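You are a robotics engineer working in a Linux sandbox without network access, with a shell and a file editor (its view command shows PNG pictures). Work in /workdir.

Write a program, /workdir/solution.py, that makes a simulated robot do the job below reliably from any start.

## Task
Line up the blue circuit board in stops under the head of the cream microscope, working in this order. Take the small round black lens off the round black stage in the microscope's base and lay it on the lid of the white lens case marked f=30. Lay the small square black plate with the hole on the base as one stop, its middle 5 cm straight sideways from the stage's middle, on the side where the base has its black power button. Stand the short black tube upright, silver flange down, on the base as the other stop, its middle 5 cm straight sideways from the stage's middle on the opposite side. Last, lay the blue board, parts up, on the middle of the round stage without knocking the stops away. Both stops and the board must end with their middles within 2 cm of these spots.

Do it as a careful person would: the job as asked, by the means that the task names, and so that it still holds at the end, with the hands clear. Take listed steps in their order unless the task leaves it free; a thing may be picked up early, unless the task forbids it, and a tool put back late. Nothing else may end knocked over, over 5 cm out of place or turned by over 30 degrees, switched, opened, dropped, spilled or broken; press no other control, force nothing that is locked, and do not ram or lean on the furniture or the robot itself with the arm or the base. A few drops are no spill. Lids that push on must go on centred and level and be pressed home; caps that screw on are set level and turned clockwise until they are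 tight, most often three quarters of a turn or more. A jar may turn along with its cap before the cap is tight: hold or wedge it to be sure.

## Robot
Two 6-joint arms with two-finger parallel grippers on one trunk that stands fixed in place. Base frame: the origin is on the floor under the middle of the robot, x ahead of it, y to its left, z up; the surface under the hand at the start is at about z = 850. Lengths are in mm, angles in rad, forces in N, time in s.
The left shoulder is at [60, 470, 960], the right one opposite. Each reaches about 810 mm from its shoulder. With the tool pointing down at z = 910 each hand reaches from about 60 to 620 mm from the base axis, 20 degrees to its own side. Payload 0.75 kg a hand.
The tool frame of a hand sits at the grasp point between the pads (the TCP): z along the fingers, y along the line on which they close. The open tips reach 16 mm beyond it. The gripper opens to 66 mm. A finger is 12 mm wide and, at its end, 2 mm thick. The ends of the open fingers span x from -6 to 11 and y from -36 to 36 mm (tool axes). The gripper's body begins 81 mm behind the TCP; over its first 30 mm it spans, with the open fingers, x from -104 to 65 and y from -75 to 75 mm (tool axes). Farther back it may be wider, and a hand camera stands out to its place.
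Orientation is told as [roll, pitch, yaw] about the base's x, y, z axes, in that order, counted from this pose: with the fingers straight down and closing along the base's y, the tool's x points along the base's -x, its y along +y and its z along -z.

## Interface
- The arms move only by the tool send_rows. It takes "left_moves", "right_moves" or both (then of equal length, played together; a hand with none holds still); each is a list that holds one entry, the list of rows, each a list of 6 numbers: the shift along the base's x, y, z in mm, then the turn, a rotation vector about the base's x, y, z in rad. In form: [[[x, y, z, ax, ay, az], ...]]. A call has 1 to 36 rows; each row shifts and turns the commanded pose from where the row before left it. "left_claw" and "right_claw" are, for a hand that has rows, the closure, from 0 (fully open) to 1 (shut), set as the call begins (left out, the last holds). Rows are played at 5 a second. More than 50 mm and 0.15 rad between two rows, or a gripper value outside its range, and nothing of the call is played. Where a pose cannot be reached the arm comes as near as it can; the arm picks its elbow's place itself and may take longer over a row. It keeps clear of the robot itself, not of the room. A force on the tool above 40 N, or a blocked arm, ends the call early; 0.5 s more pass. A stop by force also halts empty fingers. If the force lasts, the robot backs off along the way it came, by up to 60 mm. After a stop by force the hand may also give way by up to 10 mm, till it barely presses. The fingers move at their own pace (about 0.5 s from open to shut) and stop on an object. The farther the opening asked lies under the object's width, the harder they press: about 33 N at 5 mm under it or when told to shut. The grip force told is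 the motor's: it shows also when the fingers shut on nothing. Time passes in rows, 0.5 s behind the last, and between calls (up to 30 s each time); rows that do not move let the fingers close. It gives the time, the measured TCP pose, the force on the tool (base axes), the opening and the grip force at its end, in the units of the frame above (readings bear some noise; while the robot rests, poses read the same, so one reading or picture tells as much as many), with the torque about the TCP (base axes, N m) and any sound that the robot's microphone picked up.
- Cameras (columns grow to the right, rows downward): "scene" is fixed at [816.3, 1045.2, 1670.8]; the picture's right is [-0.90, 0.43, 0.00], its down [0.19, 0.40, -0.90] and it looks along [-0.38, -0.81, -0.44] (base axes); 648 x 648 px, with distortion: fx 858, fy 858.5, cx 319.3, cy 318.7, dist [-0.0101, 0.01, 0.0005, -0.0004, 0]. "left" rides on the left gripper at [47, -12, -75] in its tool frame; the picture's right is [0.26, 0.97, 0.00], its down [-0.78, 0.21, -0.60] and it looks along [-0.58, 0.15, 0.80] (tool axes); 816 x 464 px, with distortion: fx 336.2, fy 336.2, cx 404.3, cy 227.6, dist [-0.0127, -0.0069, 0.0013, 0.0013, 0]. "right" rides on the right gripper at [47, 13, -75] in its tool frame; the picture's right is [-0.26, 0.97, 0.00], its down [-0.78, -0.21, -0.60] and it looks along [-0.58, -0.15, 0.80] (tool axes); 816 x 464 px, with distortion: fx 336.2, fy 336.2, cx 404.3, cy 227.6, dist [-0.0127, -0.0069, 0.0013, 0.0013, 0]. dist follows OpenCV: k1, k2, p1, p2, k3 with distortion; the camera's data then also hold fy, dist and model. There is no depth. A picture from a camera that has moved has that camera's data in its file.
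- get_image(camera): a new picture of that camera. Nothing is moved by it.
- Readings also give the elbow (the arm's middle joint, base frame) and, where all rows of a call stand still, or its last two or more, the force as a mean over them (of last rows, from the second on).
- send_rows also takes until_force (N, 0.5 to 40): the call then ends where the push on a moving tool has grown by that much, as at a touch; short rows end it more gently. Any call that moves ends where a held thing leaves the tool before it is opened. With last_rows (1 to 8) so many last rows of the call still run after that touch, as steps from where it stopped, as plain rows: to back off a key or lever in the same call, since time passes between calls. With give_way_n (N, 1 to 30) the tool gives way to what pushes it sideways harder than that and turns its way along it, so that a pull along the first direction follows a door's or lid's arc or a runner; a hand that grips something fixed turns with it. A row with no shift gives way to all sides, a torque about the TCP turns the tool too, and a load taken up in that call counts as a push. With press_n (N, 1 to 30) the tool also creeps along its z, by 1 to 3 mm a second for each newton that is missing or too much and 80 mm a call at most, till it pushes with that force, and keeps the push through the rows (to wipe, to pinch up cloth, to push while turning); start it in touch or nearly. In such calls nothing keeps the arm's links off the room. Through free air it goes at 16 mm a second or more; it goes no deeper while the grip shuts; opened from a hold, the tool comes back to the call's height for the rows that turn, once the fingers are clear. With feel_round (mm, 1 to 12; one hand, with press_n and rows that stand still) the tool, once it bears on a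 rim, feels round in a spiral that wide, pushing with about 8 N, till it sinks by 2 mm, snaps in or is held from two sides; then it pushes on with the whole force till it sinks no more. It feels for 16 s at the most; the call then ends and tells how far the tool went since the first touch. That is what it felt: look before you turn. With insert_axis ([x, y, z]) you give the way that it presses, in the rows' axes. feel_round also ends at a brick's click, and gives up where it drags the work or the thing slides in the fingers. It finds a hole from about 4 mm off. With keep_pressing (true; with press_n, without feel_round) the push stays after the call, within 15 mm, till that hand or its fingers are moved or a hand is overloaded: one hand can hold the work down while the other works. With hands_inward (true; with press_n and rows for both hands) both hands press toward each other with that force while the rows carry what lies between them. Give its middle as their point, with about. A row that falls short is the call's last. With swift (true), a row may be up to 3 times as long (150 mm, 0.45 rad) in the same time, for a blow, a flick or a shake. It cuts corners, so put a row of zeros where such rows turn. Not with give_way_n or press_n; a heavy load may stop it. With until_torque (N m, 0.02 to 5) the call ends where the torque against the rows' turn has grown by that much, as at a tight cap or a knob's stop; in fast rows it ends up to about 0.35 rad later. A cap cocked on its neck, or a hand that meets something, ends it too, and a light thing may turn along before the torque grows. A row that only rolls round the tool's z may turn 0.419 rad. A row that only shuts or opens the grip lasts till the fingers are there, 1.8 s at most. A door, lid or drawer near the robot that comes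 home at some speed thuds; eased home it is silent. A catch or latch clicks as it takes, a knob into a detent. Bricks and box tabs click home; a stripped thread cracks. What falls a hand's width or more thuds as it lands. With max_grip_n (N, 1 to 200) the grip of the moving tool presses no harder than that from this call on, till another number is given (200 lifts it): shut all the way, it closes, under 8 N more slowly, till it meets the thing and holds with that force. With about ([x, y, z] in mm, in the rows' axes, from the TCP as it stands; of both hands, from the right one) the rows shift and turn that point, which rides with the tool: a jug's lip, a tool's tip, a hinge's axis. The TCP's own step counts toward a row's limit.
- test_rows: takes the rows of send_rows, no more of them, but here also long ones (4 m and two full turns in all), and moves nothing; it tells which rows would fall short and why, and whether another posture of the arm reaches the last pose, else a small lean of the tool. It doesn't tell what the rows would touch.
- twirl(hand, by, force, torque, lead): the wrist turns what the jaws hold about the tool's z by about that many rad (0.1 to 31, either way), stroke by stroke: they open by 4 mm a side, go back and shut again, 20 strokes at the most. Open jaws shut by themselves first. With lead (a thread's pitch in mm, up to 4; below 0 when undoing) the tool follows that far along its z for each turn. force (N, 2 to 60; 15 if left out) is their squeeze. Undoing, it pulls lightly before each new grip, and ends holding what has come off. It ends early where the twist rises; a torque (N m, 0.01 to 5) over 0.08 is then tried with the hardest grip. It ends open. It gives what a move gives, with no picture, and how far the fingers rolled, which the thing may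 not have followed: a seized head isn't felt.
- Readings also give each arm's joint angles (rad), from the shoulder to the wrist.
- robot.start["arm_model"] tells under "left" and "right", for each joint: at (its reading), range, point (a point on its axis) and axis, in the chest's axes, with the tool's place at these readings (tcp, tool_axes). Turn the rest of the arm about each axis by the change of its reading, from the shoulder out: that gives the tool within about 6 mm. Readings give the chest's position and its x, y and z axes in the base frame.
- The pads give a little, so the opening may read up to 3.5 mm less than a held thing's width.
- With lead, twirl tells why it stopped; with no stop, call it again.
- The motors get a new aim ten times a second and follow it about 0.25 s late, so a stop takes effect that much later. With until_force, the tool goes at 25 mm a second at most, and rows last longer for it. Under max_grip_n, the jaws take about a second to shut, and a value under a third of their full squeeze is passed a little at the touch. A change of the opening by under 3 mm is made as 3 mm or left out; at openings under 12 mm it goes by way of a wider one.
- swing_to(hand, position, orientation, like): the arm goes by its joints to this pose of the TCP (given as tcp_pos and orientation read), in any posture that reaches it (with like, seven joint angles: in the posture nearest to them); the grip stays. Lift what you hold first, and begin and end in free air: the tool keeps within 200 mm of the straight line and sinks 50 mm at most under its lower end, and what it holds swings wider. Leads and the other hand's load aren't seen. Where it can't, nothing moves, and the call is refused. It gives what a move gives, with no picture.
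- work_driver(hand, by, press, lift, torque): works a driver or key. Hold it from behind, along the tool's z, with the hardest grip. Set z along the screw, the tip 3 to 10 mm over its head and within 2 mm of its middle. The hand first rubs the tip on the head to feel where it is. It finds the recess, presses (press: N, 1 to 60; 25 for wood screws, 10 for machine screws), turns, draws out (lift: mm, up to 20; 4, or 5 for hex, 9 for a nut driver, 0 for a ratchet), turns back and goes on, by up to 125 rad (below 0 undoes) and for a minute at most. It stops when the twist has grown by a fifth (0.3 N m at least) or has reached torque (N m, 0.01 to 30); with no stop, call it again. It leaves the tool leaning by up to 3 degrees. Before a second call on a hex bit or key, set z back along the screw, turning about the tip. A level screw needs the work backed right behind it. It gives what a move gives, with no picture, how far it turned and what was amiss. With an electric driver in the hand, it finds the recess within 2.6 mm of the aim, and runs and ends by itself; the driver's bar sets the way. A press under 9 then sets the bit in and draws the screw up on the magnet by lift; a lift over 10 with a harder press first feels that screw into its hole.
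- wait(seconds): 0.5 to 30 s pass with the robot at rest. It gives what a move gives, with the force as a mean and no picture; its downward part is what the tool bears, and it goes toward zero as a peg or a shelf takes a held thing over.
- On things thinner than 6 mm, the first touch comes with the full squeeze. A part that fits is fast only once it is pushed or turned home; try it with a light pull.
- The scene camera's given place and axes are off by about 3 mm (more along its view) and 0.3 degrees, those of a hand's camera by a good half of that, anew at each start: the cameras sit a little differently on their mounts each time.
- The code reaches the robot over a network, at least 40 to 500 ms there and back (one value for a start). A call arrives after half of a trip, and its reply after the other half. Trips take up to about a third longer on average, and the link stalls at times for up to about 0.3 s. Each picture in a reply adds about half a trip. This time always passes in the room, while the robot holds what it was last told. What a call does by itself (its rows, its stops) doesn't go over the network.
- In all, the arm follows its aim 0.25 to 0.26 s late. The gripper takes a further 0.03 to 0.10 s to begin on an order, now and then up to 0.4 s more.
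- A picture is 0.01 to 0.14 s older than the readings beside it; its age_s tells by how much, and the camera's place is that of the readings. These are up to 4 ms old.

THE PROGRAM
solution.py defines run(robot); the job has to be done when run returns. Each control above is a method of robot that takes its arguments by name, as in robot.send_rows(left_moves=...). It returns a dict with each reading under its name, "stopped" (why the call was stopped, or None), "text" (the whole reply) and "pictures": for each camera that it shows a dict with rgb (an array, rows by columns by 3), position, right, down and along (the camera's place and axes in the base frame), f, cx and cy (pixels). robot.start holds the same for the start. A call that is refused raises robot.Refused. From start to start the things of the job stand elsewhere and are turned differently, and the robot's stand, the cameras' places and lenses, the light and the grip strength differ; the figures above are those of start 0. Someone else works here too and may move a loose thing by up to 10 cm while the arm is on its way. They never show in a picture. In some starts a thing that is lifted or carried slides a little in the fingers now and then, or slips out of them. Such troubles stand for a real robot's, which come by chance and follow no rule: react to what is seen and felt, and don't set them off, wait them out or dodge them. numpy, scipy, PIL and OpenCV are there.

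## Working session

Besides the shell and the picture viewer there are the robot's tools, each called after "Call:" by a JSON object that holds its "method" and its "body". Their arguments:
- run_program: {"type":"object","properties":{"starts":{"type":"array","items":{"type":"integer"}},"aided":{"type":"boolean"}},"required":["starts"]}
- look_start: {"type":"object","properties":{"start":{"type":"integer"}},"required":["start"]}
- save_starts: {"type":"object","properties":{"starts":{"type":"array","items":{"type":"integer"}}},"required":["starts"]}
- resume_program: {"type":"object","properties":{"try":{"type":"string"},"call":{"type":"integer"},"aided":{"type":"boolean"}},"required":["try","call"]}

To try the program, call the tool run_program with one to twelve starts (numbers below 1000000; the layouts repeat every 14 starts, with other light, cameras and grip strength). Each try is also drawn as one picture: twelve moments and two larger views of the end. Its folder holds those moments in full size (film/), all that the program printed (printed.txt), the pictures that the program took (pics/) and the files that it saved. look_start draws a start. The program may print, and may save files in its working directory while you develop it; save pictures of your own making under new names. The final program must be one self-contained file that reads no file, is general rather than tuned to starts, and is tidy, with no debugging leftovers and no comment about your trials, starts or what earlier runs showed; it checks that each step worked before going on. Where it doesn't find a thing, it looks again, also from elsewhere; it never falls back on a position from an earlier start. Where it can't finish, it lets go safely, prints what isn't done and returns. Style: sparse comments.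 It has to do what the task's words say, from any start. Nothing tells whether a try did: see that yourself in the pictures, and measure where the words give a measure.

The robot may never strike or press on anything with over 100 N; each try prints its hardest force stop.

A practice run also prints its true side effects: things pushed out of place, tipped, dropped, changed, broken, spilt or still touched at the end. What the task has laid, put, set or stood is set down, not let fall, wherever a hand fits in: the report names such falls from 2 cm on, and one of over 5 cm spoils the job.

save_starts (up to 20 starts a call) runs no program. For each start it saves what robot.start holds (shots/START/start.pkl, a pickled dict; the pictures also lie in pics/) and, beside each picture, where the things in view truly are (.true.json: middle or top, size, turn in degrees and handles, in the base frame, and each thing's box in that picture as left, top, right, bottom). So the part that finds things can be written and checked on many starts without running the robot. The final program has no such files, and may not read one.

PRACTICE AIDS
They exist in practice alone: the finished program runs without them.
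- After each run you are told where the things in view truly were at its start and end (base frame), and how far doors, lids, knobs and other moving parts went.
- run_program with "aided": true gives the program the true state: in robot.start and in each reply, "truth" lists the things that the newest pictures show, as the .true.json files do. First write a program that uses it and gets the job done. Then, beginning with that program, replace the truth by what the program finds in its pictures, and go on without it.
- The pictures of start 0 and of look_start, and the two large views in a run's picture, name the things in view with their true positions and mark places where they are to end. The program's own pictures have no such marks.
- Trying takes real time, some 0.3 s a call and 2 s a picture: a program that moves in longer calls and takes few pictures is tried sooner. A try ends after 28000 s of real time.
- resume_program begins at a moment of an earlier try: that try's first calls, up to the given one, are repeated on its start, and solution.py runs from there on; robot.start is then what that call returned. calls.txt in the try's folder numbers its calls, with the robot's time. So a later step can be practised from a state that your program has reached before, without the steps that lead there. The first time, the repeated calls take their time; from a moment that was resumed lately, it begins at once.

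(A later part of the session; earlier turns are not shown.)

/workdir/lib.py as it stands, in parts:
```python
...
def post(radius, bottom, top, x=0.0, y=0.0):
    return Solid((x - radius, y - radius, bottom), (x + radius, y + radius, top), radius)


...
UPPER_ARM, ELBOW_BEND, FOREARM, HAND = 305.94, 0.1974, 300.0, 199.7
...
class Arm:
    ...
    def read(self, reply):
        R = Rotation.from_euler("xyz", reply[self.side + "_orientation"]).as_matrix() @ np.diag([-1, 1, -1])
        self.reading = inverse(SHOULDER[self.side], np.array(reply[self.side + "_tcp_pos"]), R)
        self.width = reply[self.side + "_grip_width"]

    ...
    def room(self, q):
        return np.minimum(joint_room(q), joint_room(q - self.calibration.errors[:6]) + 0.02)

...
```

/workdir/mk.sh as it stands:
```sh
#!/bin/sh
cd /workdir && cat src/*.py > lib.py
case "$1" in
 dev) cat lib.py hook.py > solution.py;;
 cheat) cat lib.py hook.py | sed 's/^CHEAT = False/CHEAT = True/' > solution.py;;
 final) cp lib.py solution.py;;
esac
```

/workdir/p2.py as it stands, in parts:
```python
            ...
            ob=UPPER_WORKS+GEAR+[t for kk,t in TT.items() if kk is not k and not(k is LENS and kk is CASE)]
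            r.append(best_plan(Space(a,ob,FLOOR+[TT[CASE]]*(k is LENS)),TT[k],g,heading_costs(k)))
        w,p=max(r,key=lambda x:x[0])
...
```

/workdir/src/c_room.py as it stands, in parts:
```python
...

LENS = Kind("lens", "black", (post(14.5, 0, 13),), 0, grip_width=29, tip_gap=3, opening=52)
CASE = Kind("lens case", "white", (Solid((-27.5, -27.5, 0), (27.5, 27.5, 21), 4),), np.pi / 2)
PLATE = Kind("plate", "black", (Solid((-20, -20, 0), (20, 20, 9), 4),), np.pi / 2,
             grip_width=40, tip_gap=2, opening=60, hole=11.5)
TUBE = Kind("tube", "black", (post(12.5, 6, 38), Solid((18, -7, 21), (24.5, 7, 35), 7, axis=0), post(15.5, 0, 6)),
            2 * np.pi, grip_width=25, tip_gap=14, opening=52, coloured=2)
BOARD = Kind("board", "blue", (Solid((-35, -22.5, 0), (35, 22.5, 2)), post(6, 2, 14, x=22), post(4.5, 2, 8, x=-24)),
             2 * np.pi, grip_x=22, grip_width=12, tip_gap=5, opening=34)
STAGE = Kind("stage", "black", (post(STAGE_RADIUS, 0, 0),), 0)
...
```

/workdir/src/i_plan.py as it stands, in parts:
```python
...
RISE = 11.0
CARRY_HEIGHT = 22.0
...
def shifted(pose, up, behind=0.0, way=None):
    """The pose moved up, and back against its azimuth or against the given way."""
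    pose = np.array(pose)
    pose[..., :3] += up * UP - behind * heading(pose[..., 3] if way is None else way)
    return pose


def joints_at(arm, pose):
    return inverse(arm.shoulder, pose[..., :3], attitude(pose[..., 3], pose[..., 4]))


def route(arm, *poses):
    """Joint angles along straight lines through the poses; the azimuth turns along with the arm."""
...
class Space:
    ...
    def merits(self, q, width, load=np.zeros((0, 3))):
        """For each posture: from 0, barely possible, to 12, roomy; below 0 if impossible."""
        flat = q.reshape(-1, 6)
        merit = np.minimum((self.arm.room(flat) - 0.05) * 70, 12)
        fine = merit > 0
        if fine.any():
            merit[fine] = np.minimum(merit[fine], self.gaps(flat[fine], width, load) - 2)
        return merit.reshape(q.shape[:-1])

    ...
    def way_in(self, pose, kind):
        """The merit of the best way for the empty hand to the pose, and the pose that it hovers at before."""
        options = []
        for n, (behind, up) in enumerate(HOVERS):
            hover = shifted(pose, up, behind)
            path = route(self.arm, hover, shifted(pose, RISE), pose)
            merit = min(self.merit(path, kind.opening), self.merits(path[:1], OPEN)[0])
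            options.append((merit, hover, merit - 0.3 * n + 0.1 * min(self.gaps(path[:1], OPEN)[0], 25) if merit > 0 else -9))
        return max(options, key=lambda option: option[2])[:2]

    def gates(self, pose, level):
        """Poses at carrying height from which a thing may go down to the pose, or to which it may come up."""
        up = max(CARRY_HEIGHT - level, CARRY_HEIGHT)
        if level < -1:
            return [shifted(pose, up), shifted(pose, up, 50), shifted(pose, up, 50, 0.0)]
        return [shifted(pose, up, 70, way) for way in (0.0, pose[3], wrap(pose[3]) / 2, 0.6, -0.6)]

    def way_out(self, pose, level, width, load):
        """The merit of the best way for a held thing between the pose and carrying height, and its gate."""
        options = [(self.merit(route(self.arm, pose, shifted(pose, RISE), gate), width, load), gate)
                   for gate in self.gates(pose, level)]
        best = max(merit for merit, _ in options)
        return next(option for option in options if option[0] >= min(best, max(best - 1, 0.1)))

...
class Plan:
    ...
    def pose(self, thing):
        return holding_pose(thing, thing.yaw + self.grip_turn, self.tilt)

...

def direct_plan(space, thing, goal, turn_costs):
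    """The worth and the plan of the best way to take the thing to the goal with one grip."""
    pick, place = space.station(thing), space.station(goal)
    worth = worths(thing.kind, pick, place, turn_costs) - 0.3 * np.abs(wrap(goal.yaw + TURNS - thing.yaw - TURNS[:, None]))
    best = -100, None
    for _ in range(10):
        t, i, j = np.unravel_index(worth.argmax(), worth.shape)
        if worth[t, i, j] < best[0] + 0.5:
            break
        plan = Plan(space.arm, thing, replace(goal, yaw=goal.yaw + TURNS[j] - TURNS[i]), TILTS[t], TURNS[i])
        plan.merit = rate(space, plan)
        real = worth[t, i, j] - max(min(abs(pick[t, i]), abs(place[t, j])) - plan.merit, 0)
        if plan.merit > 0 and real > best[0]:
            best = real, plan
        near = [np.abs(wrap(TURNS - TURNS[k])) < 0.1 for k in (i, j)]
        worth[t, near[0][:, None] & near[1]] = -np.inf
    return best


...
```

View /workdir/v/a.png

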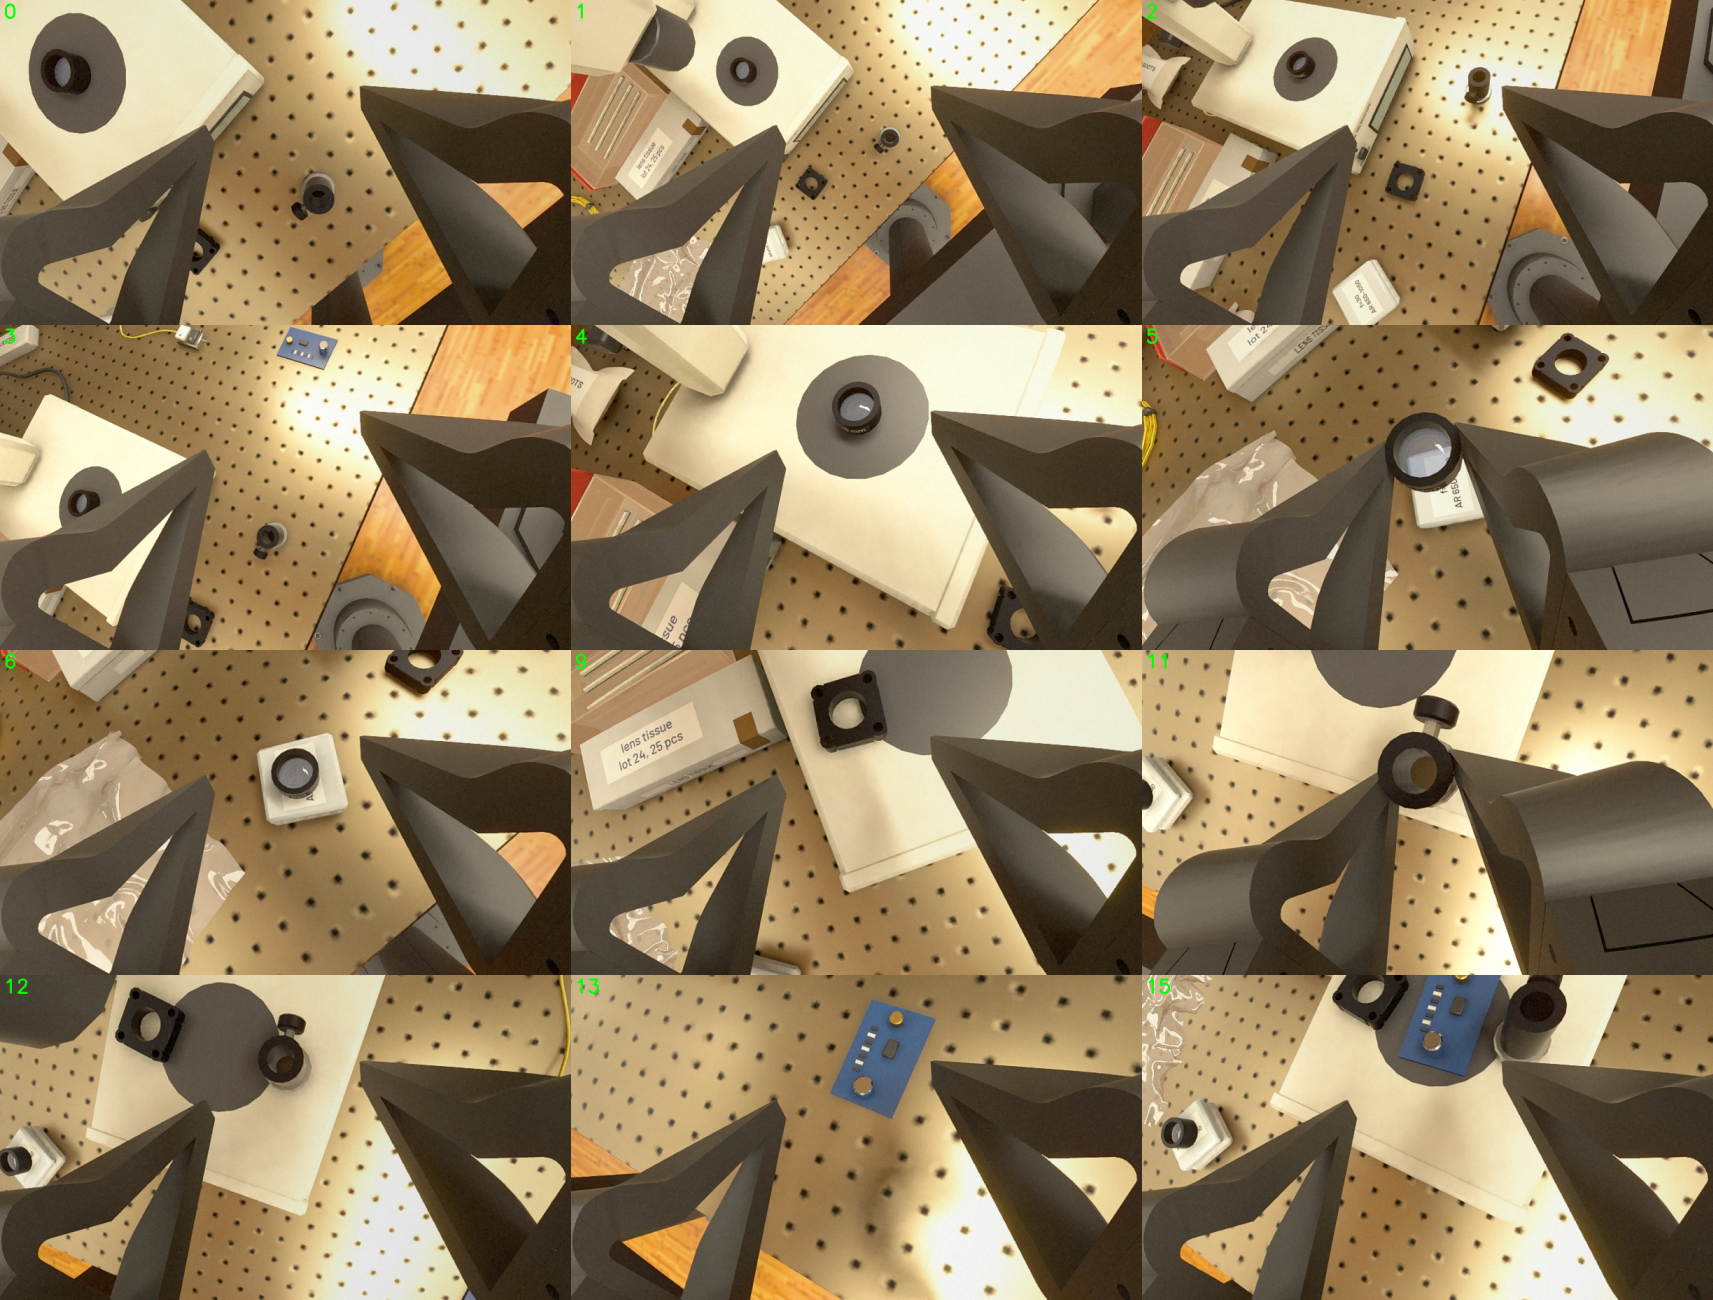

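```bash
cd /workdir && python3 - <<'E'
import re
def sub(f,a,b,n=1):
    s=open(f).read(); assert s.count(a)>=1,(f,a); open(f,'w').write(s.replace(a,b) if n==0 else s.replace(a,b,n))
f='src/c_room.py'
sub(f,'grip_width=29, tip_gap=3,','grip_width=29, tip_gap=5,')
sub(f,'grip_width=40, tip_gap=2,','grip_width=40, tip_gap=4,')
sub(f,'post(6, 2, 14, x=22), post(4.5, 2, 8, x=-24)),\n             2 * np.pi, grip_x=22, grip_width=12, tip_gap=5,','post(6, 2, 15, x=25), post(4.5, 2, 8, x=-25)),\n             2 * np.pi, grip_x=25, grip_width=12, tip_gap=7,')
f='src/i_plan.py'
sub(f,'''def joints_at(arm, pose):''','''def above(pose):
    """Just clear of the pose; on the base also drawn back from under the microscope's head."""
    return shifted(pose, RISE, 7.0 * (pose[2] > 0), 0.0)


def joints_at(arm, pose):''')
sub(f,'''        merit = np.minimum((self.arm.room(flat) - 0.05) * 70, 12)
''','''        stretch = np.interp(flat[:, 2] - ELBOW_BEND, [0.35, 0.55, 0.95], [0, 4, 12])
        merit = np.fmin((self.arm.room(flat) - 0.05) * 70, stretch)
''')
sub(f,'route(self.arm, hover, shifted(pose, RISE), pose)','route(self.arm, hover, above(pose), pose)')
sub(f,'route(self.arm, pose, shifted(pose, RISE), gate)','route(self.arm, pose, above(pose), gate)')
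sub(f,'up = max(CARRY_HEIGHT - level, CARRY_HEIGHT)','up = CARRY_HEIGHT - level')
s=open('p2.py').read().replace('best_plan','direct_plan');open('p2.py','w').write(s)
E
./mk.sh dev && python3 p2.py
```

```text
[ 238.   470.  1151.3]
0 | lens r w12.3 m8.3 t52 az0>0 y0 | plate r w14.3 m12.0 t40 az-12>-10 y-10 | tube r w16.6 m12.0 t43 az-35>0 y60 | board r w11.3 m6.5 t43 az35>35 y0 1.5s
1 | lens r w12.3 m8.3 t52 az-15>-15 y-0 | plate r w3.7 m2.8 t35 az-66>0 y0 | tube r w11.7 m11.9 t40 az27>25 y-85 | board r w13.4 m8.7 t40 az20>20 y-0 0.8s
2 | lens r w12.3 m8.3 t52 az-90>-90 y-0 | plate r w16.6 m12.0 t30 az-54>-90 y0 | tube r w15.6 m12.0 t40 az-27>5 y-90 | board r w13.7 m11.4 t43 az30>25 y-5 1.0s
3 | lens r w6.2 m3.1 t52 az10>10 y0 | plate r w12.0 m8.5 t43 az57>0 y0 | tube r w16.7 m12.0 t43 az-28>0 y60 | board r w13.5 m8.7 t43 az-5>-5 y0 1.3s
4 | lens l w12.3 m8.3 t52 az-80>-80 y-0 | plate l w6.2 m3.4 t43 az38>0 y0 | tube l w14.6 m11.2 t46 az-26>-5 y-90 | board l w13.3 m8.5 t40 az-15>-15 y0 1.0s
5 | lens r w12.3 m8.3 t52 az-20>-20 y-0 | plate r w14.2 m12.0 t40 az4>-10 y-10 | tube r w16.3 m12.0 t30 az116>30 y90 | board r w11.3 m6.5 t43 az35>35 y0 1.1s
6 | lens r w12.3 m8.3 t52 az-25>-25 y-0 | plate r w12.6 m10.8 t40 az-70>-10 y-10 | tube r w16.2 m12.0 t40 az113>0 y90 | board r w13.4 m8.6 t40 az10>10 y-0 1.0s
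7 | lens l w12.3 m8.3 t52 az-65>-65 y-0 | plate l w13.4 m11.4 t40 az7>-10 y-10 | tube r w14.9 m12.0 t40 az95>50 y110 | board r w12.5 m8.1 t43 az15>15 y-0 1.0s
8 | lens r w12.3 m8.3 t52 az-25>-25 y-0 | plate r w13.9 m12.0 t40 az-82>-10 y-10 | tube r w15.8 m12.0 t30 az41>40 y-45 | board r w13.5 m8.7 t40 az10>10 y-0 1.3s
9 | lens l w12.3 m8.3 t52 az-65>-65 y-0 | plate l w13.4 m11.4 t40 az12>-10 y-10 | tube r w15.9 m12.0 t43 az24>10 y100 | board r w12.7 m8.7 t40 az20>20 y-0 1.0s
10 | lens l w12.3 m8.3 t52 az-75>-75 y-0 | plate l w9.2 m5.6 t35 az-41>0 y0 | tube NONE | board l w6.9 m4.6 t46 az-55>-55 y0 0.6s
11 | lens r w12.3 m8.3 t52 az5>5 y0 | plate l w11.5 m9.9 t40 az-14>-10 y-10 | tube r w14.8 m12.0 t35 az115>50 y110 | board r w13.6 m8.8 t43 az10>10 y-0 1.6s
12 | lens l w12.3 m8.3 t52 az60>60 y0 | plate l w8.8 m6.6 t30 az-51>-5 y-5 | tube l w15.8 m12.0 t40 az21>20 y-75 | board l w12.4 m7.6 t40 az30>30 y0 0.9s
13 | lens l w12.3 m8.3 t52 az-25>-25 y-0 | plate l w15.3 m12.0 t40 az51>5 y5 | tube l w15.2 m11.6 t46 az-15>0 y-90 | board l w14.1 m9.5 t43 az-5>-5 y0 0.8s
```

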